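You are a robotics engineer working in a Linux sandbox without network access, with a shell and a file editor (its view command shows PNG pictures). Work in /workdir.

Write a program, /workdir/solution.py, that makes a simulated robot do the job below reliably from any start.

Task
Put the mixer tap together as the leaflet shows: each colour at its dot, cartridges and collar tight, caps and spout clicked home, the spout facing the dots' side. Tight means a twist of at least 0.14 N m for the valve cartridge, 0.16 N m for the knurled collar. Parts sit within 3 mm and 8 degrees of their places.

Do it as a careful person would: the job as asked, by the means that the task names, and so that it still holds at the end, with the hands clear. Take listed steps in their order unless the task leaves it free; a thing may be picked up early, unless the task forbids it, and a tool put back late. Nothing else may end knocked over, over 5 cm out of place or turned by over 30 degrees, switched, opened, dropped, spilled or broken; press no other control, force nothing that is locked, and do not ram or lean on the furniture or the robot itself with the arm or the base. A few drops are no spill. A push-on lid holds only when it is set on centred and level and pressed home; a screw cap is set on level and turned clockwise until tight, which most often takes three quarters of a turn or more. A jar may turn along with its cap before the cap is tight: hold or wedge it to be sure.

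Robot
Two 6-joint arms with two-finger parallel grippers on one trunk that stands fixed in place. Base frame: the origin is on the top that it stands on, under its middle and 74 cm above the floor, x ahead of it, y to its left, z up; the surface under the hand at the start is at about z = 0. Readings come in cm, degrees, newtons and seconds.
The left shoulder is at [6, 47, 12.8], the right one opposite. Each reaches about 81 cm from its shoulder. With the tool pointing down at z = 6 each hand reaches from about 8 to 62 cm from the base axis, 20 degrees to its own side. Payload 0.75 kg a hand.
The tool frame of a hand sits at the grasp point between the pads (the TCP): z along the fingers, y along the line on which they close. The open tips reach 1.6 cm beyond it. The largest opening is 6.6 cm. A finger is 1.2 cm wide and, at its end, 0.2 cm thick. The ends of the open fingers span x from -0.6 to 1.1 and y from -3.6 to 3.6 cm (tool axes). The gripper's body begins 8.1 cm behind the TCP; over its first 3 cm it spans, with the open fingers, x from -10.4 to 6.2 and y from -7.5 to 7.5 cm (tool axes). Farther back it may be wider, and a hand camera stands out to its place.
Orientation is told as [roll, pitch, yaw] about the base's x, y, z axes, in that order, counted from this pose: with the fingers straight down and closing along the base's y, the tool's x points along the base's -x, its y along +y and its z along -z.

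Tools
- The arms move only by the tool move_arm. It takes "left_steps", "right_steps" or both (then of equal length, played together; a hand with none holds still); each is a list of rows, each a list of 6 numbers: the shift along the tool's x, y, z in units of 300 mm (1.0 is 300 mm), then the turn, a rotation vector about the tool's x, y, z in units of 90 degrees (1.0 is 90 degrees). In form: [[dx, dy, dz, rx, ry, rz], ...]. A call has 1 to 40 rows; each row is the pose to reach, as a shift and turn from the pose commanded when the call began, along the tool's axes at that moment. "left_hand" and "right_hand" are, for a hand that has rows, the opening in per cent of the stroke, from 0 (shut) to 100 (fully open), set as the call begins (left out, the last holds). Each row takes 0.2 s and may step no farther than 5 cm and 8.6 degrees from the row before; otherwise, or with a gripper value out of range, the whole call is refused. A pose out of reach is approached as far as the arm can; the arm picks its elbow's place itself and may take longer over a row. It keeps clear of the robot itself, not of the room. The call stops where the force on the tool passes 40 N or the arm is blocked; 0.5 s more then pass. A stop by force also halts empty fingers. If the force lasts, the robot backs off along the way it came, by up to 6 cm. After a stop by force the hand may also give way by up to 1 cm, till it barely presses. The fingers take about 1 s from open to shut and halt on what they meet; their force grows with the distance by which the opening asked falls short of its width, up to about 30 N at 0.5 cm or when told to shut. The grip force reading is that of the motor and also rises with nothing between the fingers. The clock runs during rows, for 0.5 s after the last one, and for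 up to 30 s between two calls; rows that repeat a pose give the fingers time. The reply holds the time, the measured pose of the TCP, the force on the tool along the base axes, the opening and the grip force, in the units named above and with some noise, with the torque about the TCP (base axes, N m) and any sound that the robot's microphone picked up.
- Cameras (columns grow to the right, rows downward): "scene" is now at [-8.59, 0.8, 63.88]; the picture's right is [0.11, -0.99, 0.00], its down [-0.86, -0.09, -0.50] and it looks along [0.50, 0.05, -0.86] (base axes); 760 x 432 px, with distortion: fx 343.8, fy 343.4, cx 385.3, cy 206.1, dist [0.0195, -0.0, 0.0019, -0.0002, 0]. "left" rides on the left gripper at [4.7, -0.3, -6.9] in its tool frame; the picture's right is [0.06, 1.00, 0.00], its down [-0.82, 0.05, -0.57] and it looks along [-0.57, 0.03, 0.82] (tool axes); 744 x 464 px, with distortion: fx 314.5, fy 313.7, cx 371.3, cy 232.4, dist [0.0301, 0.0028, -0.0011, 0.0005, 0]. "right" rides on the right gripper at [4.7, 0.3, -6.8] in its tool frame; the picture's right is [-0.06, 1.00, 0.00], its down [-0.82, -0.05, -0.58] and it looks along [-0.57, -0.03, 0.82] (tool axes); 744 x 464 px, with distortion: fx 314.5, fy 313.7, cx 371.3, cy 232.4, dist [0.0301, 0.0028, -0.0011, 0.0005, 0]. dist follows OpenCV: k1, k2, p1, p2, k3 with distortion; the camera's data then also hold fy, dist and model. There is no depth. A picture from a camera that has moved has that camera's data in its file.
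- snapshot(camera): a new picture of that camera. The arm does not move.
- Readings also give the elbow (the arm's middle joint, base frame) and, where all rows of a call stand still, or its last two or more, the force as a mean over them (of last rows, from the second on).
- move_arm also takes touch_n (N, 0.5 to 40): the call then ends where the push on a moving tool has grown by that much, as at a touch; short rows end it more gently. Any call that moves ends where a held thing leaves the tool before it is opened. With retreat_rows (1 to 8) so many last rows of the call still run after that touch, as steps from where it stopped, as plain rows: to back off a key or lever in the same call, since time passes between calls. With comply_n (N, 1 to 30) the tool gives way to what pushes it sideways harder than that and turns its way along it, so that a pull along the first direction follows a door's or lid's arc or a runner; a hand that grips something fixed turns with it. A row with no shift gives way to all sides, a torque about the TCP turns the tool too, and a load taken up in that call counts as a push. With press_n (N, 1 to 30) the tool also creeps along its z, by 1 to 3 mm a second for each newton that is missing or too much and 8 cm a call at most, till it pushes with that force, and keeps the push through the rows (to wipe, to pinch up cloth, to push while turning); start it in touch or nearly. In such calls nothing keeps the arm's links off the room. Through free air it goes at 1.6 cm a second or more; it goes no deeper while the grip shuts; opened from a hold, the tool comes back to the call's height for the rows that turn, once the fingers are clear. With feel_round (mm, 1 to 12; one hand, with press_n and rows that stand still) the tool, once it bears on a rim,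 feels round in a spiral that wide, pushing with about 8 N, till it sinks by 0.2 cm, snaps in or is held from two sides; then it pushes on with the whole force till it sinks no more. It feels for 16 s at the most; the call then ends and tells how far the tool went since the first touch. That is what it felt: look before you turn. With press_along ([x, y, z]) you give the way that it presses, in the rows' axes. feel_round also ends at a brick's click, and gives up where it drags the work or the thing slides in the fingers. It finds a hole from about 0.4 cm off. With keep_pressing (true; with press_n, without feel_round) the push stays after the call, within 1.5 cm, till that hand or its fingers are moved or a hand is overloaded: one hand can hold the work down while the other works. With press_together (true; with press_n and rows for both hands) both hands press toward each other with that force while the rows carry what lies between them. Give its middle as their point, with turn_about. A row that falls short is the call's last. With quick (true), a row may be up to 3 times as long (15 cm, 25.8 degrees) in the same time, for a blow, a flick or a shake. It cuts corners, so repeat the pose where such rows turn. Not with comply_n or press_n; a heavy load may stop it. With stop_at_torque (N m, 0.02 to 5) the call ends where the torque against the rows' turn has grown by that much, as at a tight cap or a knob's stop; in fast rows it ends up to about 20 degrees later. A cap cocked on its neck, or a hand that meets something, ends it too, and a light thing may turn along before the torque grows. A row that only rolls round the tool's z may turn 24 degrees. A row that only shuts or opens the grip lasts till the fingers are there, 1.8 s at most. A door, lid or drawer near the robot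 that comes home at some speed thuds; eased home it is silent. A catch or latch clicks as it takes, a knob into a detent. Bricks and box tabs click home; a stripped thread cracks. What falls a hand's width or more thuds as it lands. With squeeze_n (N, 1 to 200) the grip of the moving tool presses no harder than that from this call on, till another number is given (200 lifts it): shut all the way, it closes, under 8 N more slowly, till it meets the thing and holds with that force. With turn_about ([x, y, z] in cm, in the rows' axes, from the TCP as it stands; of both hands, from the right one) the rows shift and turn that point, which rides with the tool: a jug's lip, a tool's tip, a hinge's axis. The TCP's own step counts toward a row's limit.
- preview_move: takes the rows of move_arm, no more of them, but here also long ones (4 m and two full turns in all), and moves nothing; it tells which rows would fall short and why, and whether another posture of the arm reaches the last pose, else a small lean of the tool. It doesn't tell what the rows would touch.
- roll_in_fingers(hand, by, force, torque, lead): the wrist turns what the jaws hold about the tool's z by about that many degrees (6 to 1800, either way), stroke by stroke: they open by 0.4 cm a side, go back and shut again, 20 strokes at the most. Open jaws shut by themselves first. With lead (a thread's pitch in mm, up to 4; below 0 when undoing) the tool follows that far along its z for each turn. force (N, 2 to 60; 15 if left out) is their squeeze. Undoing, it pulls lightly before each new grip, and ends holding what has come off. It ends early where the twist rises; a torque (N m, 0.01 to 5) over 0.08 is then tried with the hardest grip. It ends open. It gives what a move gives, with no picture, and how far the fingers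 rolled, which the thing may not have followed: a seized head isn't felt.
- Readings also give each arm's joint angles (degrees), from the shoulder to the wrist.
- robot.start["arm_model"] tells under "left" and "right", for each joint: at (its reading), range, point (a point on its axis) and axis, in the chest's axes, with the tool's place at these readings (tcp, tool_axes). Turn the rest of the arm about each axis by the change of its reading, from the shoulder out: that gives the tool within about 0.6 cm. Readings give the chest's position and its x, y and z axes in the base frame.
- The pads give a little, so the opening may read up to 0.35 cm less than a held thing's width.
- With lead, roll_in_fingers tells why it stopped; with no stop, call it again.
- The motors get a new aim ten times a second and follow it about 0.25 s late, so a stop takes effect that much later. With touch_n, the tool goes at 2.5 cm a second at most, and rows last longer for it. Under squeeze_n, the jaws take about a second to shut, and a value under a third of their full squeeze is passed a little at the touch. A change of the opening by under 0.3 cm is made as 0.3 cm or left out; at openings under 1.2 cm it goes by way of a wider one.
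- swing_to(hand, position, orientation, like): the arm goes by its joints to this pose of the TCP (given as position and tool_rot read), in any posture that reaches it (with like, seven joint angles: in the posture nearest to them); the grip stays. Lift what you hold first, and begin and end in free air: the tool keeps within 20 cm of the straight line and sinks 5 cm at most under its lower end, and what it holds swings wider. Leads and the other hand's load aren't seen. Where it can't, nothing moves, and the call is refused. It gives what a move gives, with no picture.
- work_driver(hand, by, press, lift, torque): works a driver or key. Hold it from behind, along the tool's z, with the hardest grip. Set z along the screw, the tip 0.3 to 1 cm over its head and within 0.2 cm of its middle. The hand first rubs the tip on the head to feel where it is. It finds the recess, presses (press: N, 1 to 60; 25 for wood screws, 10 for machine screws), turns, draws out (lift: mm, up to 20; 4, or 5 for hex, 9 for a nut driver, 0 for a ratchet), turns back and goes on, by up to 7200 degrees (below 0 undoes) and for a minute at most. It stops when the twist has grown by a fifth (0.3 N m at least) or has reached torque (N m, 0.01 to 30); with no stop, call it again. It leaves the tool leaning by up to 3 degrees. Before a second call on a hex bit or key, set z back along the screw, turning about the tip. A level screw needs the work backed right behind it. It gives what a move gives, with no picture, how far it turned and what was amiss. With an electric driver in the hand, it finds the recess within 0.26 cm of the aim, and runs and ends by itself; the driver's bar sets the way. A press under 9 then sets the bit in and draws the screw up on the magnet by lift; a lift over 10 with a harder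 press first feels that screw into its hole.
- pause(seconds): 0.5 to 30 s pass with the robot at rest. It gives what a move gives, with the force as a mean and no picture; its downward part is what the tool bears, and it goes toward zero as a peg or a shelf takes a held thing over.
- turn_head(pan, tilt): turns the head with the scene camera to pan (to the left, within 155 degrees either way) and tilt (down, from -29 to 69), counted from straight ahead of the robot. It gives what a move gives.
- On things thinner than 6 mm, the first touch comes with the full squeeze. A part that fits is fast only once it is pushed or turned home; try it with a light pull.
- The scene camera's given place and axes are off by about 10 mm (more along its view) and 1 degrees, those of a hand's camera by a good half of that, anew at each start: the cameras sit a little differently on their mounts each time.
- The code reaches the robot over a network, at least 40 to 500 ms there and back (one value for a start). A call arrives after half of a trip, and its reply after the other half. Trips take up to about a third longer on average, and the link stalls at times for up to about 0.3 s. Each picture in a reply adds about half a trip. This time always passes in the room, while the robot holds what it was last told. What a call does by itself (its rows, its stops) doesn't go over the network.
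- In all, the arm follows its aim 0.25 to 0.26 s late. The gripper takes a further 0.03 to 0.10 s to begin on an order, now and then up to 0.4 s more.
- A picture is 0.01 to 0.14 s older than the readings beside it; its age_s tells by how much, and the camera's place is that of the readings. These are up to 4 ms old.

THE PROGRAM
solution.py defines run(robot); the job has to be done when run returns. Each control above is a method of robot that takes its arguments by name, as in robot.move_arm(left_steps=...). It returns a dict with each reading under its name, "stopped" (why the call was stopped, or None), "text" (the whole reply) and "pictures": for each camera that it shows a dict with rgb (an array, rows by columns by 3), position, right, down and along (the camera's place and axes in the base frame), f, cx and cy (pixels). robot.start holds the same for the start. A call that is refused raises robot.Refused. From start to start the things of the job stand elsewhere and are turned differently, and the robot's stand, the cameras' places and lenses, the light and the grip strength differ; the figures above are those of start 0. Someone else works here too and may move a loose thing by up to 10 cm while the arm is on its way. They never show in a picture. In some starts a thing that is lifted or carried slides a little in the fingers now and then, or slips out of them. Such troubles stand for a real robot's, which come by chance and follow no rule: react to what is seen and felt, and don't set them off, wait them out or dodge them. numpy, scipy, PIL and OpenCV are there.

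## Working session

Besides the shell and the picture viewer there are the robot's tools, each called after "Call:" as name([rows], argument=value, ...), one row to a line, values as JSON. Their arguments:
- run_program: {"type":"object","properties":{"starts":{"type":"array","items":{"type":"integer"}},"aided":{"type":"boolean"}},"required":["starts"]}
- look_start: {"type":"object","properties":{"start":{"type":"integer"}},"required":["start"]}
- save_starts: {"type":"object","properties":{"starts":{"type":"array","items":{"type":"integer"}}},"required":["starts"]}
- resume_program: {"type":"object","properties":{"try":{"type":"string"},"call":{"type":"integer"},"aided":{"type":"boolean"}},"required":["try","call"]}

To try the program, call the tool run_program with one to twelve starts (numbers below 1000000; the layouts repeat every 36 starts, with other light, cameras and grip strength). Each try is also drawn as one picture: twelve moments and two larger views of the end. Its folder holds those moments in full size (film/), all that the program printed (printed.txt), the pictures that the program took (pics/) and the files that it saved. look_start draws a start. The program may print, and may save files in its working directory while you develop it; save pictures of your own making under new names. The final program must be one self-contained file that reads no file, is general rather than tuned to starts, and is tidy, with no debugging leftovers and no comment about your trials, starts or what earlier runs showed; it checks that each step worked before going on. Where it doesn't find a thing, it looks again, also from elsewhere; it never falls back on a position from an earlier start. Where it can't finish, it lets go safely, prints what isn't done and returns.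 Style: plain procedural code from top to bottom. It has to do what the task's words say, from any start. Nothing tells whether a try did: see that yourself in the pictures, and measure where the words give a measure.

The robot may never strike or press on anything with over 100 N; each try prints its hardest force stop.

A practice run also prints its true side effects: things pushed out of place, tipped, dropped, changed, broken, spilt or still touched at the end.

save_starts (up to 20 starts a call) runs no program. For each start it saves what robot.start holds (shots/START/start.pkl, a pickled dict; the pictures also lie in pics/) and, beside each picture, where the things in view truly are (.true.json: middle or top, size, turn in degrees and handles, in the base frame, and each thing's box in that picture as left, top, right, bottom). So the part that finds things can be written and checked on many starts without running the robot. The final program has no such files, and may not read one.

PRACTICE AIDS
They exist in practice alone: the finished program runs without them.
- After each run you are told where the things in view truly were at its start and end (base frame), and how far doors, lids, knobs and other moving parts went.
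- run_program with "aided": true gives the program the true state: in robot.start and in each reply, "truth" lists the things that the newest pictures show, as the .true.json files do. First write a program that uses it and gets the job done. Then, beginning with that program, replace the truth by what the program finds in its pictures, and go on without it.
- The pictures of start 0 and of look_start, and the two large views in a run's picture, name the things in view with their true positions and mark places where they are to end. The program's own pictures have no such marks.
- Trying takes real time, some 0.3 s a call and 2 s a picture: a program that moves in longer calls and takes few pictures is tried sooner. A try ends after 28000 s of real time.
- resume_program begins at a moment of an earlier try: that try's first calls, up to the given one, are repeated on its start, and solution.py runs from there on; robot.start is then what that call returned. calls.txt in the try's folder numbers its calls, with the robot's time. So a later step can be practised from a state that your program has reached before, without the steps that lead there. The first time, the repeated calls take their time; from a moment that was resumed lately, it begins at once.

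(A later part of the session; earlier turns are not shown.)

```bash
cd /workdir; ls; wc -l src/*.py; cat src/f_job.py
```

```text
__pycache__
an.py
ba.py
build.sh
dev.py
exp
fing.py
fing2.py
fr.py
geo.py
kin.py
lg.py
lm.py
meas.py
mkcal.py
pics
plot.py
runs
shots
show_ba.py
showlog.py
solution.py
src
st.sh
start0
t1.py
t10.py
t11.py
t12.py
t13.py
t14.py
t15.py
t16.py
t17.py
t18.py
t19.py
t2.py
t20.py
t21.py
t22.py
t23.py
t24.py
t25.py
t26.py
t3.py
t4.py
t5.py
t6.py
t7.py
t8.py
t9.py
tmp
tools_mont.py
  118 src/a_base.py
  182 src/b_calib.py
  182 src/c_shapes.py
  204 src/d_find.py
  132 src/e_move.py
  258 src/e_plan.py
  417 src/f_job.py
 1493 total


# ---------------------------------------------------------------- the job

PARKED = (24, 8, 22, 0, 0)
LOOKOUTS = [PARKED, (33, 20, 20, -30, 15), (44, 15, 23, 0, -5), (42, 40, 22, 10, -10), (44, 60, 21, -10, 0),
            (38, 68, 20, -40, -10), (38, 55, 20, -100, -10), (32, 30, 20, -120, 0), (30, 45, 21, -50, 25),
            (28, 40, 20, 50, -25), (36, 64, 20, 65, 10), (27, 62, 20, 150, 0), (36, 10, 20, 150, -10)]
WAYPOINTS = [(40, 55, 17, 0, 0), (36, 25, 19, 0, 0)]
WORKING_HEADING, HOVER, LIFT, ENTRY, RELAY_COST = 45, 5.0, 3.0, 1.4, 4.0

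# For each part: the fingertips' height over its foot, its width there and the squeeze; then the heights of its foot
# as it passes each rim of what it goes onto, as it is let go, and at home.
PARTS = {name: dict(zip(('tip', 'width', 'squeeze', 'rims', 'release', 'home'), values)) for name, values in {
    'seat seal': (0.42, 1.8, 5, [6.4], 6.15, 4.4),
    'red cartridge': (1.35, 2.7, 20, [6.4], 5.75, 5.7), 'blue cartridge': (1.35, 2.7, 20, [6.4], 5.75, 5.7),
    'base ring': (0.27, 4.6, 10, [11.0, 7.6, 6.4], 4.6, 4.4), 'shroud': (2.0, 4.0, 12, [11.0, 8.0, 6.4], 5.4, 5.2),
    'handle': (0.9, 2.2, 15, [11.0], 8.75, 8.6),
    'red cap': (0.3, 1.8, 25, [11.0], 10.45, 10.4), 'blue cap': (0.3, 1.8, 25, [11.0], 10.45, 10.4),
    'strainer': (0.42, 2.5, 8, [7.4], 7.15, 4.4), 'bush': (0.9, 2.5, 8, [7.4], 6.65, 5.2),
    'spout seal': (0.32, 2.5, 2.5, [7.4], 7.4, 6.6), 'collar': (0.6, 4.4, 15, [7.4], 6.75, 6.7),
    'spout': (None, 1.8, 30, [7.8], 5.6, 5.4)}.items()}
DROOP = frame(p=2.6 * UP) @ frame(turn(1, 5)) @ frame(p=-2.6 * UP)  # how the loose spout leans in the collar
SLIPS = np.stack(np.meshgrid(np.arange(-10, 11), [0], np.arange(-10, 11), indexing='ij'), -1)[:, 0] / 10
PECKS = np.concatenate([radius * turn(2, np.arange(count) * 360 / count)[..., 0] for radius, count in ((0, 1), (0.16, 6), (0.32, 9))])
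LEAFLET = [('seat seal', 'red'), ('seat seal', 'blue'), ('red cartridge', 'red'), ('blue cartridge', 'blue'),
           ('base ring', 'red'), ('base ring', 'blue'), ('shroud', 'red'), ('shroud', 'blue'),
           ('handle', 'red'), ('handle', 'blue'), ('red cap', 'red'), ('blue cap', 'blue'),
           ('strainer', 'middle'), ('bush', 'middle'), ('spout seal', 'middle'), ('collar', 'middle'), ('spout', 'middle')]


def begin(robot):
    for hand in SIDE:
        mount = np.linalg.inv(read_tool(hand, robot.start)) @ stated_pose(robot.start['pictures'][hand])
        ARM[hand] = {'base': np.eye(4), 'offset': np.zeros(6), 'tips': frame(p=[0.38, 0, 1.6]), 'heard': '',
                     'stated mount': mount, 'mount': mount, 'load': None}
        take_readings(hand, robot.start)
        anchor(robot, hand)
        follow(robot, hand, sweep(ARM[hand]['q'], aloft(hand, *PARKED)))


def survey(robot):
    """Pictures of the whole table by both hands, from above everything that stands on it."""
    views = []
    for hand in SIDE:
        for lookout in LOOKOUTS:
            follow(robot, hand, sweep(ARM[hand]['q'], aloft(hand, *lookout)))
            views.append(look(robot, hand))
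        follow(robot, hand, sweep(ARM[hand]['q'], aloft(hand, *PARKED)))
    return views


def travel(robot, hand, goal):
    """Go through free air to the joint angles, with the other arm parked."""
    for other in SIDE:
        if other != hand and np.abs(ARM[other]['q'] - aloft(other, *PARKED)).max() > 3:
            go(robot, other, aloft(other, *PARKED), anyhow=True)
    return go(robot, hand, goal)


def go(robot, hand, goal, anyhow=False):
    arm, load = ARM[hand], ARM[hand]['load']
    if arm['adrift']:
        anchor(robot, hand)
    points = carry(load['held'], skin(SHAPES[load['name']], 0.8)) if load else np.zeros((0, 3))
    corners, free = route(hand, goal, arm['width'], obstacles(load), points)
    note('  route', hand, len(corners), 'lack %.1f gap %.1f' % DEBUG['lack'], np.array([tips(hand, q)[2, 3] for q in corners]))  # DEBUG
    if not free and not anyhow:
        return False
    for corner in corners:
        if np.abs(corner - arm['q']).max() > 0.8 and not follow(robot, hand, sweep(arm['q'], corner)):
            return False
    return True


def measure_seats(robot):
    """Where each arm finds each boss that it can work on, seen from close by and turned as it will work there."""
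    WORLD['seats'] = {}
    for hand in SIDE:
        for boss, y in sorted(WORLD['bosses'].items(), key=lambda item: SIDE[hand] * item[1]):
            seat, heading = WORLD['tap'] @ frame(p=[0, y, 0]), heading_of(WORLD['tap']) + SIDE[hand] * WORKING_HEADING
            frames = tip_frame(seat[:3, 3] + [[0, 0, 11.5], [0, 0, 9]], heading) @ frame(p=[[0, 0, 0], [0, 0, 0]])
            frames[0] = frames[0] @ frame(p=[0, 3.5 * SIDE[hand], 0])
            if np.isfinite(strain(hand, np.r_[frames, shifted(frames[1:], 2.5 * UP)]).max()):
                views = []
                for T in frames:
                    travel(robot, hand, joints_for(hand, T))
                    views.append(look(robot, hand))
                    log('seat', views[-1], boss=boss)  # DEBUG
                pose, score = fit(SHAPES[boss + ' boss'], seat, views, sliding(0.9) + [[0, 0, 0.5, 0, 0, 0]], 0.12, rounds=4)
                note('seat', hand, boss, (pose - seat)[:3, 3], '%.2f' % score)  # DEBUG
                if score > 0.15:
                    WORLD['seats'][hand, boss] = pose


def locate(thing, view, reach):
    """Measure a thing on the table from close by. Returns whether it is still there."""
    name, upright = thing['name'], thing['pose'][2, 2] > 0.7
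    shape = SHAPES[name]
    turns = 8 * reach * (name in ('handle', 'spout') or not upright)
    spans = np.array(sliding(reach, turns), float)
    if name == 'spout':
        spans[:2, :3] = thing['pose'][:3, :2].T * [[0.3 * reach], [reach]] * [1, 1, 0]
    pose, score = fit(shape, thing['pose'], [view], spans, 0.12, rounds=3)
    note('  locate', (pose - thing['pose'])[:3, 3], '%.2f' % score)  # DEBUG
    log('locate', view, name=name, pose=pose)  # DEBUG
    thing['lost'] = score < (0.3 if thing.get('sought') else 0.5) * TYPICAL_LIKENESS[name]
    if not thing['lost']:
        thing['pose'] = pose
    return not thing['lost']


def likeness_in_hand(robot, hand):
    """How well a new picture shows the load at each shift along the pads."""
    load, view = ARM[hand]['load'], look(robot, hand)
    scores = likeness(SHAPES[load['name']], tips(hand) @ shifted(load['gripped'], SLIPS.reshape(-1, 3)), [view], (), 0.15)
    log('held', view, name=load['name'], pose=tips(hand) @ load['gripped'])  # DEBUG
    return np.maximum(scores / max(scores.max(), 0.25) - 0.3, 0).reshape(SLIPS.shape[:2])


def check_load(robot, hand):
    """Measure how far the load has slid in the fingers, by how it looks now and how it looked when it was gripped."""
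    load = ARM[hand]['load']
    match = cv2.filter2D(likeness_in_hand(robot, hand), -1, load['first look'], borderType=cv2.BORDER_CONSTANT)
    slip = SLIPS.reshape(-1, 3)[((match + 0.3) * np.exp(-np.abs(SLIPS) @ [0.3, 0, 0.1])).argmax()]
    note('  in hand', slip, '%.2f' % (match.max() / (1e-9 + (load['first look'] ** 2).sum())), 'w', ARM[hand]['width'])  # DEBUG
    load['held'] = shifted(load['gripped'], slip)


def sight_spigot(robot, hand, seat):
    """Measure with the other hand's camera how the held spout's spigot hangs over the collar. Returns whether both are seen."""
    load, watcher, views = ARM[hand]['load'], next(other for other in SIDE if other != hand), []
    resting, collar = load['pose'], shifted(seat, (PARTS['collar']['home'] - 0.5) * UP)
    load['pose'] = tips(hand) @ load['held']
    jaws(robot, watcher, FULL_OPENING)
    for q in viewpoints(watcher, seat[:3, 3] + 8.6 * UP):
        if go(robot, watcher, q):
            views.append(look(robot, watcher))
    pose, load['pose'] = load['pose'], resting
    if not views:
        return False
    hanging = moved(SHAPES['spigot'], frame(p=-arch(75)))
    top = fit(hanging, pose @ frame(p=arch(75)), views, np.diag([0, 0, 1.6, 10, 10, 0])[2:5], 0.2, rounds=1)[0]
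    spigot, score = fit(SHAPES['spigot'], top @ frame(p=-arch(75)), views, np.diag([0.3, 0.3, 0.3, 2.4, 2.4, 0])[:5], 0.15, rounds=4)
    seen, also = fit(SHAPES['collar'], collar, views, sliding(0.8) + [[0, 0, 0.4, 0, 0, 0]], 0.12, moved(SHAPES['spigot'], spigot), 4)
    note('  spigot', (spigot - pose)[:3, 3], 'tilt', np.degrees(spigot[:2, 2]), '%.2f' % score, 'collar', (seen - collar)[:3, 3], '%.2f' % also, 'w', ARM[hand]['width'])  # DEBUG
    for view in views:  # DEBUG
        log('watch', view, name='spigot', pose=spigot)  # DEBUG
        log('watch', view, name='collar', pose=seen)  # DEBUG
    load['held'] = np.linalg.inv(tips(hand)) @ shifted(spigot, (collar - seen)[:3, 3])
    return min(score, also) > 0.12


def grasp(robot, thing, move):
    """Go to the thing and close the fingers on it. Returns whether they hold it."""
    hand, grip, squeeze = move['hand'], move['grip'], PARTS[thing['name']]['squeeze']
    thing['pose'], ARM[hand]['grip'] = thing['pose'] @ move['turn'], grip
    jaws(robot, hand, grip['opening'])
    if not travel(robot, hand, joints_for(hand, backed(thing['pose'] @ grip['T'], HOVER))):
        return False
    for reach, back in ((1.5, 2.2), (0.4, 0.7)):
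        if not locate(thing, look(robot, hand), reach):
            return False
        if not settle(robot, hand, backed(thing['pose'] @ grip['T'], back), 0.1 * back + 0.03):
            return False
    if not lower(robot, hand, thing['pose'] @ grip['T']):
        return False
    note('  at', (np.linalg.inv(thing['pose'] @ grip['T']) @ tips(hand))[:3, 3])  # DEBUG
    jaws(robot, hand, 0, squeeze)
    note('  shut', ARM[hand]['width'])  # DEBUG
    if not -0.5 - 0.9 * (thing['name'] == 'spout seal') < ARM[hand]['width'] - grip['width'] < 0.3:
        return False
    held = np.linalg.inv(tips(hand)) @ thing['pose']
    held[1, 3] -= (held @ grip['T'])[1, 3]
    thing.update(held=held, gripped=held, width=ARM[hand]['width'], failed=[], sought=False)
    ARM[hand]['load'] = thing
    thing['first look'] = likeness_in_hand(robot, hand)
    return True


def let_go(robot, hand, back):
    """Open the fingers a little and draw back along them."""
    ARM[hand]['load'], grip = None, ARM[hand]['grip']
    relax(robot, hand)
    jaws(robot, hand, max(ARM[hand]['width'] + 0.6, min(grip['width'] + 0.9, grip['opening'])))
    slide(robot, hand, backed(tips(hand), back))


def set_down(robot, hand, place):
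    load = ARM[hand]['load']
    if travel(robot, hand, joints_for(hand, shifted(place, LIFT * UP) @ np.linalg.inv(load['held']))):
        check_load(robot, hand)
        if settle(robot, hand, shifted(place, (0.7 + 2.3 * (load['name'] == 'spout')) * UP) @ np.linalg.inv(load['held']), 0.12):
            lower(robot, hand, place @ np.linalg.inv(load['held']))
    if ARM[hand]['load']:
        load['pose'] = place
    let_go(robot, hand, HOVER)


def press_home(robot, hand):
    """Push straight down, step by step, till it clicks."""
    arm, start, drift = ARM[hand], tips(hand), np.zeros(3)
    arm['heard'] = ''
    for depth in np.arange(0.5, 4.2, 0.4):
        q = joints_for(hand, shifted(start, -depth * UP - drift))
        drive(robot, hand, [q + leads(hand, q)[0]] * 2)
        drift += (tips(hand) - start)[:3, 3] * [0.7, 0.7, 0]
        note('  press', '%.1f' % depth, (tips(hand) - start)[:3, 3], arm['force'], arm['torque'], arm['heard'])  # DEBUG
        if 'snap' in arm['heard'] or arm['force'][2] > 30:
            break
    relax(robot, hand)
    return 'snap' in arm['heard']


def insert(robot, hand, boss, angle):
    """Bring the thing in the hand down onto its boss, feeling for the way past each rim, and let it go there."""
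    load = ARM[hand]['load']
    part, seat = PARTS[load['name']], WORLD['seats'].get((hand, boss), WORLD['tap']) @ yawed(angle)

    def at(height, offset=0):
        return shifted(seat, height * UP + offset) @ np.linalg.inv(load['held'])
    if not travel(robot, hand, joints_for(hand, at(part['rims'][0] + ENTRY))):
        return False
    spy(robot, hand, 'over')  # DEBUG
    if load['name'] != 'spout':
        check_load(robot, hand)
    for rim in part['rims']:
        depth = max(rim - 0.55, part['release'])
        for offset in PECKS:
            if load['name'] == 'spout' and not (slide(robot, hand, at(rim + 1)) and sight_spigot(robot, hand, seat)):
                return False
            if not settle(robot, hand, at(rim + 0.35, offset), 0.05):
                return False
            above = (tips(hand) - at(rim + 0.35, offset))[:3, 3]  # DEBUG
            spy(robot, hand, 'above')  # DEBUG
            passed = lower(robot, hand, at(depth, offset))
            note('  down %.2f' % depth, offset[:2], above, (tips(hand) - at(depth, offset))[:3, 3], ARM[hand]['force'])  # DEBUG
            if passed:
                break
        else:
            return False
        seat = shifted(seat, (tips(hand) - at(depth))[:3, 3] * [1, 1, 0])
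    if depth > part['release']:
        lower(robot, hand, at(part['release']))
        note('  down', (tips(hand) - at(part['release']))[:3, 3], ARM[hand]['force'])  # DEBUG
    if not ARM[hand]['load']:
        return False
    let_go(robot, hand, max(part['rims'][0] + ENTRY - part['release'], 3))
    load['pose'] = shifted(seat, part['home'] * UP)
    log('placed', look(robot, hand), name=load['name'], pose=load['pose'], boss=boss)  # DEBUG
    note('  placed', truth_of(robot, hand, load, False))  # DEBUG
    return True


def click_cap(robot, hand, cap):
    """Press a cap home with the tips of the shut fingers."""
    top = frame(tips(hand)[:3, :3], cap['pose'][:3, 3] + 1.2 * UP)
    top = tip_frame(top[:3, 3], heading_of(top) + 180)
    jaws(robot, hand, 0, 10)
    clicked = settle(robot, hand, backed(top, 0.5), 0.08) and slide(robot, hand, top, 0.3) and press_home(robot, hand)
    slide(robot, hand, backed(top, 2.5))
    log('pressed', look(robot, hand), name=cap['name'], pose=cap['pose'])  # DEBUG
    note('  placed', truth_of(robot, hand, cap, False))  # DEBUG
    return clicked or 'snap' in ARM[hand]['heard']


def tighten(robot, hand, thing, boss):
    """Screw a thing down by quarter turns of the wrist, till the twist shows in two grips running that it is tight."""
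    arm, seat, part = ARM[hand], WORLD['seats'][hand, boss], PARTS[thing['name']]
    heading = heading_of(seat) + SIDE[hand] * 90 + 45
    hold = tip_frame(seat[:3, 3] + 6.9 * UP, heading) @ frame(p=arm['tips'][:3, 3] * [1, 1, 0])
    roll, turned, tight = np.eye(6)[5] * SIDE[hand], 0, 0
    jaws(robot, hand, part['width'] + 0.9)
    travel(robot, hand, joints_for(hand, backed(hold, 3.5)))
    settle(robot, hand, backed(hold, 2), 0.1)
    twists = []  # DEBUG
    while turned < 1800 and tight < 2:
        settle(robot, hand, hold, 0.15)
        jaws(robot, hand, 0, 19 if thing['name'] == 'collar' else 25)
        twists.append('w%.2f z%.2f' % (arm['width'], tips(hand)[2, 3] - hold[2, 3]))  # DEBUG
        start, step = arm['command'], 90 if turned < 900 else 15 if tight else 30
        for angle in range(step, 91, step):
            drive(robot, hand, [start + angle * roll] * 2)
            turned, twist = turned + step, arm['torque'][2]
            twists.append('%.2f' % twist)  # DEBUG
            if twist >= 0.25:
                break
        tight = (tight + 1) * (twist >= 0.25)
        drive(robot, hand, [arm['command'] - 15 * max(twist - 0.05, 0) * roll])
        jaws(robot, hand, part['width'] + 0.8)
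        drive(robot, hand, [start])
    slide(robot, hand, backed(tips(hand), 4.5))
    thing['pose'] = shifted(thing['pose'], -0.5 * UP)
    note('  screwed', turned, ' '.join(twists))  # DEBUG
    log('screwed', look(robot, hand), name=thing['name'], pose=thing['pose'], boss=boss)  # DEBUG
    note('  placed', truth_of(robot, hand, thing, False))  # DEBUG
    return tight == 2


def finish_spout(robot, spout):
    """Turn the spout toward the dots, in as many grips as that takes, and then click it home."""
    def askew():
        return wrap(heading_of(WORLD['tap']) + 180 - heading_of(spout['pose']))
    spout['pose'] = spout['pose'] @ DROOP
    for _ in range(8):
        move = plan_swivel(spout, askew())
        if move is None:
            break
        hand, last, clicked = move['hand'], move['angle'] == askew(), False
        note('swivel', hand, '%.0f of %.0f' % (move['angle'], askew()), 'cost %.1f' % move['cost'], describe(spout['pose'] @ move['grip']['T']))  # DEBUG
        if grasp(robot, spout, move):
            ARM[hand]['load'], angle = None, askew() if last else move['angle']
            axis = WORLD['seats'].get((hand, 'middle'), WORLD['tap'])
            turns = axis @ yawed(np.linspace(0, angle, int(abs(angle) / 2.5) + 2)) @ np.linalg.inv(axis)
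            start = tips(hand)  # DEBUG
            follow(robot, hand, joints_for(hand, turns @ tips(hand)))
            note('  turned %.1f' % angle, (tips(hand) - turns[-1] @ start)[:3, 3], ARM[hand]['force'])  # DEBUG
            spout['pose'] = turns[-1] @ spout['pose']
            if last and abs(angle) < 5:
                settle(robot, hand, spout['pose'] @ np.linalg.inv(DROOP) @ np.linalg.inv(spout['pose']) @ tips(hand), 0.1)
                spy(robot, hand, 'straight', spout)  # DEBUG
                clicked = press_home(robot, hand)
                spout['pose'] = spout['pose'] @ np.linalg.inv(DROOP) if clicked else spout['pose']
        elif spout['lost']:
            break
        let_go(robot, hand, HOVER)
        found = locate(spout, look(robot, hand), 0.8)
        spy(robot, hand, 'released', spout)  # DEBUG
        note('  placed', truth_of(robot, hand, spout, False), 'askew %.1f' % askew())  # DEBUG
        if clicked:
            return found and abs(askew()) < 7
    return False


def search(robot, thing):
    """Look for a thing that is no longer where it was, first round that place, then everywhere."""
    others = [other for other in WORLD['things'] if other is not thing]
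    spot, views = thing['pose'][:3, 3] * [1, 1, 0], []

    def off_sight(choice):
        camera = flange(choice[0], choice[1]) @ ARM[choice[0]]['mount']
        sight = spot - camera[:3, 3]
        return length(sight) * (3 - 2 * sight @ camera[:3, 2] / length(sight))
    choices = sorted([(hand, aloft(hand, *lookout)) for hand in SIDE for lookout in LOOKOUTS], key=off_sight)
    for group, radius in ((choices[:5], 14), (choices[5:], 200)):
        for hand, q in sorted(group, key=lambda choice: (choice[0], choice[1][5])):
            travel(robot, hand, q)
            views.append(look(robot, hand))
            log('search', views[-1], name=thing['name'], pose=thing['pose'])  # DEBUG
        found = find_things(views, [thing['name']], others, length(TABLE - spot) < radius)
        if found:
            note('  found again', (found[0]['pose'] - thing['pose'])[:3, 3])  # DEBUG
            thing.update(pose=found[0]['pose'], lost=False, sought=True)
            return True
    return False


def install(robot, name, boss):
    """Fetch a part, by way of other places on the table if need be, and fit it. Returns whether that worked."""
    loose = [thing for thing in WORLD['things'] if thing['name'] == name and not thing.get('fitted')]
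    if not loose:
        return False
    thing = max(loose, key=lambda thing: (np.linalg.inv(WORLD['tap']) @ thing['pose'])[1, 3] * WORLD['bosses'][boss])
    for _ in range(8):
        if thing.get('lost') and not search(robot, thing):
            return False
        move = plan(thing, boss)
        if move is None:
            return False
        hand = move['hand']
        note(name, boss, hand, thing['pose'][:2, 3], 'cost %.1f' % move['cost'], describe(thing['pose'] @ move['turn'] @ move['grip']['T']), '' if move['place'] is None else ('relay', move['place'][:3, 3]))  # DEBUG
        if not grasp(robot, thing, move):
            note('  FAILED', tips(hand)[:3, 3], truth_of(robot, hand, thing))  # DEBUG
            if not thing.get('lost'):
                thing['failed'] = thing.get('failed', []) + [(hand, thing['pose'] @ move['grip']['T'])]
                let_go(robot, hand, 3)
            continue
        spy(robot, hand, 'gripped')  # DEBUG
        if name == 'spout':  # it is heavy: till it has been measured, reckon that it hangs lower
            thing['held'] = thing['held'] @ frame(p=-UP)
        lifted = slide(robot, hand, shifted(tips(hand), (LIFT + 1.7 * (name == 'spout')) * UP))
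        spy(robot, hand, 'lifted')  # DEBUG
        if lifted and move['place'] is None and insert(robot, hand, boss, move['angle']):
            thing['fitted'] = True
            if name == 'spout':
                return finish_spout(robot, thing)
            if 'cap' in name:
                return click_cap(robot, hand, thing)
            return tighten(robot, hand, thing, boss) if 'cartridge' in name or name == 'collar' else True
        if ARM[hand]['load']:
            set_down(robot, hand, thing['pose'] if move['place'] is None else move['place'])
    return False


def run(robot):
    begin(robot)
    views = survey(robot)
    calibrate(views)
    find_tap(views)
    find_rack(views)
    WORLD['things'] = find_things(views, [name for name, _ in LEAFLET])
    del views
    furnish()
    measure_seats(robot)
    checkpoint(robot, 0)  # DEBUG
    work(robot, 0)  # DEBUG


def work(robot, first):
    for step, (name, boss) in list(enumerate(LEAFLET))[first:]:
        if not install(robot, name, boss):
            print('Not done, from this step on:', name, 'at the', boss, 'boss')
            checkpoint(robot, 99)  # DEBUG
            break
        checkpoint(robot, step + 1)  # DEBUG
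    for hand in SIDE:
        go(robot, hand, aloft(hand, *PARKED), anyhow=True)
```

```bash
cd /workdir; cat src/e_move.py src/e_plan.py
```

```text
# ---------------------------------------------------------------- moving

def read_tool(hand, reply):
    R = Rotation.from_euler('xyz', reply[hand + '_tool_rot'], degrees=True).as_matrix() @ DOWN
    return frame(R, reply[hand + '_position'])


def take_readings(hand, reply):
    arm = ARM[hand]
    arm['q'] = inverse(hand, read_tool(hand, reply))
    arm['width'] = reply[hand + '_gripper_width']
    arm['force'], arm['torque'] = np.array(reply[hand + '_ft_force']), np.array(reply[hand + '_wrist_torque'])
    arm['heard'] += ''.join(line for line in reply['text'].splitlines() if line.startswith('heard'))


def send(robot, hand, steps, **options):
    """One call of move_arm. Returns whether it ran to its end."""
    reply = robot.move_arm(**{hand + '_steps': steps}, **options)
    take_readings(hand, reply)
    load = ARM[hand]['load']
    if load and ('left the tool' in reply['text'] or ARM[hand]['width'] < 0.3 * load['width']):
        note('  DROPPED', load['name'], (tips(hand) @ load['held'])[:3, 3], ARM[hand]['width'], DEBUG['calls'])  # DEBUG
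        load['pose'] = shifted(load['pose'], (tips(hand) @ load['held'] - load['pose'])[:3, 3] * [1, 1, 0])
        load['lost'], ARM[hand]['load'] = True, None
    if reply['stopped'] or 'out of reach' in reply['text']:
        note('STOP', hand, [l for l in reply['text'].splitlines() if not l.startswith(('left_', 'right_', 'time', 'chest', 'head'))])  # DEBUG
        ARM[hand].update(command=ARM[hand]['q'].copy(), adrift=True)
        return False
    return ARM[hand]['load'] is load


def drive(robot, hand, aims):
    """Send the motors through these joint angles, in rows of a size that the robot takes."""
    commands = [ARM[hand]['command']]
    for aim in aims:
        old, new = forward(hand, np.array([commands[-1], aim]))[0]
        rows = int(max(length(new[:3, 3] - old[:3, 3]) / 4.2, length(rotvec(new @ np.linalg.inv(old))) / 7.6)) + 1
        commands += list(np.linspace(commands[-1], aim, rows + 1)[1:])
    poses = forward(hand, np.array(commands))[0]
    for first in range(0, len(poses) - 1, 40):
        steps = np.linalg.inv(poses[first]) @ poses[first + 1:first + 41]
        if not send(robot, hand, np.c_[steps[:, :3, 3] / 30, rotvec(steps) / 90].tolist()):
            return False
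    ARM[hand]['command'] = commands[-1]
    return True


def leads(hand, q):
    """How far each motor's aim has to lead its joint: by the sag under the weight, and either way by the friction."""
    upper, fore, roll, wrist = np.sin(np.radians([q[1] + ELBOW_BEND, q[1] + q[2], q[3], q[4]]))
    weight = 1.27 if ARM[hand]['load'] and ARM[hand]['load']['name'] == 'spout' else 1
    return (weight * np.array([0, -0.82 * upper - 0.62 * fore, -0.5 * fore, 0.5 * fore * roll * wrist, 0, 0]),
            np.array([0.18, 0.42 + 0.68 * abs(upper), 0.43, 0.12, 0.19, 0.16]))


def follow(robot, hand, path):
    """Bring the joints through these angles, and leave them at ease, so that they don't creep on."""
    at, way, aims = ARM[hand]['q'].copy(), np.zeros(6), []
    for q in path:
        moves = np.abs(q - at) > 0.09
        way, at = np.where(moves, np.sign(q - at), way), np.where(moves, q, at)
        sag, friction = leads(hand, at)
        aims.append(at + sag + way * friction)
    q0 = ARM[hand]['q']  # DEBUG
    done = drive(robot, hand, aims + [aims[-1]] * 2 + [at + sag])
    DEBUG.setdefault('moves', []).append((hand, q0, at, way, ARM[hand]['q'], len(path), ARM[hand]['load'] and ARM[hand]['load']['name'], DEBUG['calls']))  # DEBUG
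    return done


def anchor(robot, hand):
    """Rows count from the commanded pose, which can't be read; a swing to where the hand is makes it known."""
    arm = ARM[hand]
    arm['command'], arm['adrift'] = arm['q'] + leads(hand, arm['q'])[0], False
    T = forward(hand, arm['command'])[0]
    orientation = Rotation.from_matrix(T[:3, :3] @ DOWN).as_euler('xyz', degrees=True)
    take_readings(hand, robot.swing_to(hand=hand, position=T[:3, 3].tolist(), orientation=orientation.tolist(),
                                       like=np.insert(arm['command'], 2, 0).tolist()))


def straight(hand, start, goal, step):
    """Joint angles along the straight way between two fingertip frames."""
    move = np.r_[goal[:3, 3] - start[:3, 3], rotvec(goal @ np.linalg.inv(start))]
    share = np.linspace(0, 1, int(max(length(move[:3]) / step, length(move[3:]) / 6)) + 2)[1:, None]
    R = Rotation.from_rotvec(share * move[3:], degrees=True).as_matrix() @ start[:3, :3]
    return joints_for(hand, frame(R, start[:3, 3] + share * move[:3]))


def sweep(start, goal, step=6.0):
    return np.linspace(start, goal, int(np.abs(goal - start).max() / step) + 2)[1:]


def slide(robot, hand, goal, step=0.6):
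    """Move straight. The elbow and the wrist are finer than the shoulder, so they take over its smallest moves."""
    path = straight(hand, tips(hand), goal, step)
    ways = tips(hand, path[-1] + 0.01 * np.eye(6))[:, :3, 3] - tips(hand, path[-1])[:3, 3]
    for joint in (0, 1):
        spared = path[:, joint] - ARM[hand]['q'][joint]
        if np.abs(spared).max() < 0.27:
            path[:, joint] -= spared
            path[:, 2:5] += np.outer(spared, np.linalg.lstsq(ways[2:5].T, ways[joint], rcond=0.1)[0])
    return follow(robot, hand, path)


def settle(robot, hand, goal, within):
    """Move straight, and again if need be, till the fingertips are that close to the goal as seen from above."""
    for _ in range(5):
        if not slide(robot, hand, goal, 0.5):
            return False
        if length((tips(hand) - goal)[:2, 3]) < within:
            break
    return True


def lower(robot, hand, goal):
    """Move down gently. Returns whether nothing held the hand up."""
    return slide(robot, hand, goal, 0.3) and (tips(hand) - goal)[2, 3] < 0.28


def relax(robot, hand):
    drive(robot, hand, [ARM[hand]['q'] + leads(hand, ARM[hand]['q'])[0]])


def jaws(robot, hand, width, squeeze=200):
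    return send(robot, hand, [[0] * 6], squeeze_n=squeeze, **{hand + '_hand': 100 * min(width / FULL_OPENING, 1)})


def aloft(hand, reach, bearing, height, heading, pitch):
    """Joint angles for a pose that is told from the shoulder, alike for both arms."""
    place = shoulder(hand) * [1, 1, 0] + reach * turn(2, SIDE[hand] * bearing)[:, 0] + height * UP
    return joints_for(hand, tip_frame(place, SIDE[hand] * (bearing + heading), pitch))


# ---------------------------------------------------------------- keeping clear of things

def block(low, high, spacing):
    """Points over the faces of a box."""
    axes = [np.linspace(a, b, int((b - a) / spacing) + 2) for a, b in zip(low, high)]
    points = np.stack(np.meshgrid(*axes), -1).reshape(-1, 3)
    return points[((points == low) | (points == high)).any(1)]


def skin(shape, spacing):
    """Points over the sides and ends of a shape's solids."""
    points = []
    for s in shape:
        radius = s['radii'][0]
        box = block((-radius, -radius, 0), (radius, radius, s['height']), spacing)
        box[:, :2] *= (np.abs(box[:, :2]).max(1) / np.maximum(length(box[:, :2]), 1e-6))[:, None]
        points.append(carry(s['T'], box))
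    return np.concatenate(points)


def furnish():
    """Note what stands still, and the bounds beyond which walls may begin."""
    leaflet, tap = WORLD['leaflet'], WORLD['tap']
    robot_body = [solid(0, 1, 5.5), solid(1, 60, 6.2)]
    for hand in SIDE:
        base = [solid(0, 1.5, 11.1), solid(1.5, 13, 10.6), solid(13, 20, 6.5)]
        robot_body += moved(base, frame(p=shoulder(hand) * [1, 1, 0]))
    stands = [carry(thing['pose'], block((-2.7, -2.7, 0), (2.7, 2.7, 2.6), 0.5))
              for thing in WORLD['things'] if thing['name'] == 'spout']
    WORLD['fixtures'] = np.concatenate(stands + [
        carry(tap, block(*BOARD, 0.5)), carry(tap, block((-2.9, -10.6, 2.4), (2.9, 10.6, 4.4), 0.5)),
        carry(tap, block((-1.5, -14.2, 0), (1.5, 14.2, 0.7), 0.5)), carry(tap, skin(SHAPES['bosses'], 0.4)),
        carry(WORLD['rack'], block(*RACK, 0.5)), carry(leaflet, block((-SHEET[0] - 0.3, 0, -0.6), SHEET + [0.3, 1, 0], 0.6)),
        skin(robot_body, 1.2)])
    places = np.array([thing['pose'][:3, 3] for thing in WORLD['things']])
    WORLD['bounds'] = [max(places[:, 0].max() + 6, leaflet[0, 3] + 18), max(places[:, 1].max() + 9, 57),
                       max(9 - places[:, 1].min(), 62)]


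def obstacles(without=None):
    """Points on everything but the given thing: the fixtures, the parts, and a hand that holds one of them."""
    parts = [carry(thing['pose'], skin(SHAPES[thing['name']], 0.4)) for thing in WORLD['things'] if thing is not without]
    hands = [carry(tips(hand), np.r_[HAND_BODY, finger_points(ARM[hand]['width'])[:, :3]])
             for hand in SIDE if ARM[hand]['load'] and ARM[hand]['load'] is not without]
    return cKDTree(np.concatenate([WORLD['fixtures']] + parts + hands))


def finger_points(opening):
    """Points on both fingers in the fingertips' frame, each with the distance that counts as a touch."""
    return np.array([[x, side * (opening / 2 + y), -d, 0.15 + 0.08 * taper]
                     for d in np.r_[0:3:0.5, 3:13:1.0] for taper in [min(d, 8.8)] for side in (-1, 1)
                     for x in np.linspace(max(-0.5 - 0.37 * d, -3.4), 0.5 + 0.2 * taper, 3) for y in (0, 0.2 + 0.45 * taper)])


HAND_BODY = np.concatenate([block(low, high, 1.8) for low, high in [
    ((-2.9, -5.4, -12.1), (2.1, 5.4, -8.9)), ((3.8, -2.2, -11.1), (5.8, 2.2, -8.9)),
    ((-11.4, -2.5, -16.1), (-3, 2.5, -11.1)), ((-4.2, -3.8, -21), (3.4, 3.8, -13.5))]])


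def distance_to_room(points, room, most):
    ahead, left, right = WORLD['bounds']
    return np.min([room.query(points, distance_upper_bound=most)[0], ahead - points[..., 0],
                   left - points[..., 1], right + points[..., 1]], 0)


def gaps(hand, q, opening, room, load=np.zeros((0, 3))):
    """The room that is left round the arm, the hand and the points of its load, for each set of joint angles."""
    T, fingers = tips(hand, q), finger_points(opening)
    body, elbow = carry(T, HAND_BODY), forward(hand, q)[1]
    forearm = np.linspace(elbow, T[..., :3, 3] - 21.6 * T[..., :3, 2], 5, axis=-2)
    return np.concatenate([distance_to_room(carry(T, fingers[:, :3]), room, 3) - fingers[:, 3],
                           np.minimum(distance_to_room(body, room, 3.5), body[..., 2] + 0.2) - 0.8,
                           distance_to_room(carry(T, load), room, 2.5) - 0.2,
                           distance_to_room(forearm, room, 7) - 4.5], -1).min(-1).clip(None, 2)


def strain(hand, frames):
    """How awkward it is for an arm to bring its fingertips to these frames; infinite where it can't."""
    q, lean = joints_for(hand, frames), np.degrees(np.arccos(np.clip(-frames[..., 2, 2], -1, 1)))
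    spare = np.minimum(q - JOINT_LOW, JOINT_HIGH - q) / [6, 10, 15, 30, 15, 40]
    cost = (np.maximum(1 - spare, 0) ** 2).sum(-1) + (lean / 45) ** 2 + (q[..., 3] / 120) ** 2 + (q[..., 5] / 200) ** 2
    return np.where(in_range(q) & (lean < 57) & (np.abs(frames[..., 2, 1]) < 0.18), cost, np.inf)


def backed(T, cm):
    return T @ frame(p=[0, 0, -cm])


def visit_cost(hand, frames, opening, room, extra=0.0, most=24, limit=np.inf):
    """The cost of coming to each frame, along the tool's axis or from above. Only the cheapest few are checked and count."""
    stages = np.array([frames, backed(frames, 2), backed(frames, HOVER), shifted(frames, LIFT * UP)])
    rough, cost = strain(hand, stages).max(0) + extra, np.full(len(frames), np.inf)
    best = [k for k in np.argsort(rough)[:most] if rough[k] < limit]
    if best:
        gap = gaps(hand, joints_for(hand, stages[:, best]), opening, room).min(0)
        cost[best] = rough[best] + np.where(gap > 0.1, 5 * np.maximum(1 - gap / 1.3, 0) ** 2, np.inf)
    return cost


def raised(hand, q, height):
    """The joint angles with the fingertips at least that high, and drawn in as far as that needs."""
    T = tips(hand, q)
    inward = (shoulder(hand) - T[:3, 3]) * [1, 1, 0]
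    shifts = max(height - T[2, 3], 0) * UP + np.arange(0, 20, 2)[:, None] * inward / length(inward)
    choices = joints_for(hand, shifted(T, shifts))
    return choices[in_range(choices, 0.5).argmax()] if in_range(choices, 0.5).any() and T[2, 3] < height else q


def route(hand, goal, opening, room, load):
    """The lowest way to the joint angles that keeps well clear of everything: its corners, and whether it is free."""
    start, routes = ARM[hand]['q'], []
    vias = [[raised(hand, start, height), raised(hand, goal, height)] for height in (0, 6, 9, 12, 15, 19, 23, 26)]
    vias += [[via[0], aloft(hand, *middle), via[1]] for via in vias[2::2] for middle in WAYPOINTS]
    for via in vias:
        corners = [start] + via + [goal]
        q = np.concatenate([sweep(a, b, 1.5) for a, b in zip(corners, corners[1:])])
        T, gap = tips(hand, q), gaps(hand, q, opening, room, load)
        gap = np.minimum(gap, carry(T, np.r_[load, [[0, 0, 0]]])[..., 2].min(-1))
        ends = np.minimum(length(T[:, :3, 3] - T[0, :3, 3]) / 5 + gap[0], length(T[:, :3, 3] - T[-1, :3, 3]) / 5 + gap[-1])
        lack = np.maximum(np.minimum(ends - 0.3, 1.9) - gap, 0)
        routes.append((np.sum(lack ** 3), corners[1:], np.all((gap > 0) | (lack < 0.3))))
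        DEBUG['lack'] = routes[-1] is min(routes, key=lambda r: r[0]) and (lack.max(), gap[lack.argmax()]) or DEBUG['lack']  # DEBUG
        if lack.max() == 0:
            break
    return min(routes, key=lambda r: r[0])[1:]


# ---------------------------------------------------------------- choosing grips and ways

def grips(name):
    """The ways to hold a thing, each with the fingertips' frame in the thing's and a rank: 0 if it can be fitted from
    that grip, 1 if it can only be put elsewhere, 2 if that is a makeshift for tight places."""
    part, found = PARTS[name], []

    def add(rank, point, heading, pitch, width, cost, room=1.4, bite=0.3):
        found.append({'T': backed(tip_frame(point, heading, pitch), -bite), 'heading': heading, 'width': width,
                      'opening': min(width + room, FULL_OPENING), 'rank': rank, 'cost': cost})
    if name == 'spout':
        for heading in (0, 180):
            for pitch in range(-55, 46, 5):
                add(0, arch(75), heading, pitch, part['width'], 0, bite=1.0)
        return found
    for pitch in range(-140, 141, 5) if 'cartridge' in name else range(-55, 46, 5):
        rise = (0.3 + 0.3 * abs(np.sin(np.radians(pitch)))) * UP
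        point, heading = part['tip'] * UP + rise, 45 * (name == 'handle')
        if name == 'handle' and abs(pitch) > 15:
            add(1, 0.6 * UP + rise, 0, pitch, 5.5, 1)
        elif pitch % 10 == 0 or abs(pitch) > 30:
            add(int(abs(pitch) > 10), point, heading, pitch, part['width'], abs(pitch) / 40 * (abs(pitch) <= 10))
            for skew in (0,) if 'cartridge' in name else (-5, 0, 5):
                add(2, point, heading + skew, pitch, part['width'], 1, room=0.7)
        for heading in [*range(-30, 31, 15), *range(150, 211, 15)] if name == 'handle' and pitch % 10 == 5 else ():
            add(2, [2.4, 0, 0.45] + rise, heading, pitch, 1.1, 2, room=1.0)
        for heading in (90, -90) if name == 'base ring' and pitch % 10 == 5 else ():
            add(2, point + [1.95, 0, 0], heading, pitch, 0.7, 2, room=1.0)
    return found


def symmetries(name):
    return yawed({'handle': range(0, 360, 90), 'spout': [0]}.get(name, range(0, 360, 15)))


def fitting(hand, boss, name, grip, room):
    """The cost of fitting a thing from this grip, and the thing's turn about its boss as it goes on."""
    part = PARTS[name]
    if name == 'spout':
        turns = np.arange(0, 360, 10)
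        frames = shifted(WORLD['tap'] @ yawed(turns), (part['release'] + 1.6) * UP) @ grip['T']
        cost = visit_cost(hand, frames, grip['opening'], room, np.abs(turns - 180) / 180)
        return cost.min(), turns[cost.argmin()]
    if (hand, boss) not in WORLD['seats']:
        return np.inf, 0
    angle = SIDE[hand] * WORKING_HEADING - grip['heading']
    heights = np.outer([part['release'], part['rims'][0] + ENTRY], UP)
    return strain(hand, shifted(WORLD['seats'][hand, boss] @ yawed(angle), heights) @ grip['T']).max(), angle


def resting_places(name, boss, room):
    """Free places on the table, each with the cost of getting the thing on from there to its boss: first upright ones;
    then, for a cartridge that can't be stood up from where it lies, ones from which it can."""
    spots = TABLE[::8, ::8][open_table()[::8, ::8]]
    free = room.query(spots + UP)[0] - max(length(skin(SHAPES[name], 1)[:, :2]))
    keep = (free > 1.8) & (spots[:, 0] > 8) & (spots[:, 0] < 50) & (np.abs(spots[:, 1]) < 42)
    spots, crowding = spots[keep], 3 * np.maximum(1 - free[keep] / 5, 0) ** 2
    onward = np.full(len(spots), np.inf)
    for hand in [hand for hand in SIDE if (hand, boss) in WORLD['seats']]:
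        frames = tip_frame(spots + (PARTS[name]['tip'] + HOVER) * UP, SIDE[hand] * WORKING_HEADING)
        onward = np.minimum(onward, np.maximum(strain(hand, frames), strain(hand, shifted(frames, -HOVER * UP))) * 2)
    ready, turns = np.isfinite(onward), symmetries(name)
    onward[~ready] = 8 + 0.2 * cKDTree(spots[ready]).query(spots[~ready])[0]
    yield (frame(p=spots)[:, None] @ turns).reshape(-1, 4, 4), np.repeat(onward + crowding, len(turns))
    if 'cartridge' in name:
        lying = (frame(p=spots[crowding < 0.5])[:, None] @ resting_poses(name)[:-1:2]).reshape(-1, 4, 4)
        righting = np.min([visit_cost(hand, lying @ tip_frame(1.7 * UP, 180, 40), 4.5, room, most=200) for hand in SIDE], 0)
        yield (lying[:, None] @ yawed([0, 180])).reshape(-1, 4, 4), np.repeat(righting + 8, 2)


def plan(thing, boss):
    """The best next move for a thing: a hand, a grip, the turn of the thing within its symmetry, and either nothing more,
    to fit it at once, or a place on the table from where it can be taken better."""
    name, room, picks = thing['name'], obstacles(thing), []
    turns, best = symmetries(name), {'cost': np.inf}
    for rank, good_enough in enumerate([RELAY_COST, 3 * RELAY_COST, np.inf]):
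        for hand in SIDE:
            for grip in [grip for grip in grips(name) if grip['rank'] == rank]:
                frames = thing['pose'] @ turns @ grip['T']
                cost = visit_cost(hand, frames, grip['opening'], room, grip['cost'] + setbacks(thing, hand, frames), limit=best['cost'])
                if cost.min() < best['cost']:
                    picks.append({'cost': cost.min(), 'hand': hand, 'grip': grip, 'turn': turns[cost.argmin()], 'place': None})
                    onward, angle = fitting(hand, boss, name, grip, room) if rank == 0 else (np.inf, 0)
                    best = min(best, dict(picks[-1], cost=cost.min() + onward, angle=angle), key=lambda move: move['cost'])
        for places, onward in resting_places(name, boss, room) if rank and name != 'spout' else ():
            for move in sorted(picks, key=lambda move: move['cost']):
                allowed = best['cost'] - RELAY_COST - move['cost']
                worth, grip = onward < allowed, move['grip']
                if worth.any():
                    cost = visit_cost(move['hand'], places[worth] @ grip['T'], grip['opening'], room, onward[worth], 60, allowed)
                    if cost.min() < allowed:
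                        best = dict(move, cost=RELAY_COST + move['cost'] + cost.min(), place=places[worth][cost.argmin()])
            if 'hand' in best:
                break
        if best['cost'] < good_enough:
            return best
    return None


def plan_swivel(spout, angle):
    """The hand and the grip that can turn the fitted spout farthest toward that angle, and by how much."""
    room, angles, choices = obstacles(spout), np.linspace(0, angle, int(abs(angle) / 10) + 2), []
    for hand in SIDE:
        for grip in grips('spout'):
            cost = np.maximum.accumulate(visit_cost(hand, spout['pose'] @ yawed(angles) @ grip['T'], grip['opening'], room))
            cost += np.abs(angle - angles) / 10 + 3 * (angles != angle) + setbacks(spout, hand, spout['pose'] @ grip['T'][None])
            choices.append({'cost': cost.min(), 'hand': hand, 'grip': grip, 'turn': np.eye(4), 'angle': angles[cost.argmin()]})
    return min([move for move in choices if np.isfinite(move['cost'])], key=lambda move: move['cost'], default=None)


def viewpoints(hand, point):
    """Two postures in which a hand's camera looks down aslant at a point, from different sides."""
    headings, pitches, away = [values.ravel() for values in np.meshgrid(np.arange(0, 360, 10), [-40, -48, -56], [15, 17.5, 20, 23])]
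    eyes = point - away[:, None] * turn(2, headings)[..., 0] + 8.5 * UP
    frames = tip_frame(eyes, headings, pitches) @ frame(p=ARM[hand]['tips'][:3, 3] - ARM[hand]['mount'][:3, 3])
    cost = strain(hand, frames) + away / 4
    gap = gaps(hand, joints_for(hand, frames[np.isfinite(cost)]), FULL_OPENING, obstacles())
    cost[np.isfinite(cost)] += np.where(gap > 0.7, 2 * (2 - gap), np.inf)
    pairs = cost[:, None] + cost + 12 * np.cos(np.radians(headings[:, None] - headings)) ** 2
    best = sorted(np.unravel_index(pairs.argmin(), pairs.shape), key=lambda k: -cost[k])
    return list(joints_for(hand, frames[best])) if np.isfinite(pairs.min()) else []


def setbacks(thing, hand, frames):
    """An extra cost for grips like those that failed on this thing where it lies."""
    cost = np.zeros(len(frames))
    for other, T in thing.get('failed', []):
        cost += 6 * (other == hand) * np.exp(-(length(rotvec(frames @ np.linalg.inv(T))) / 20) ** 2)
    return cost
```

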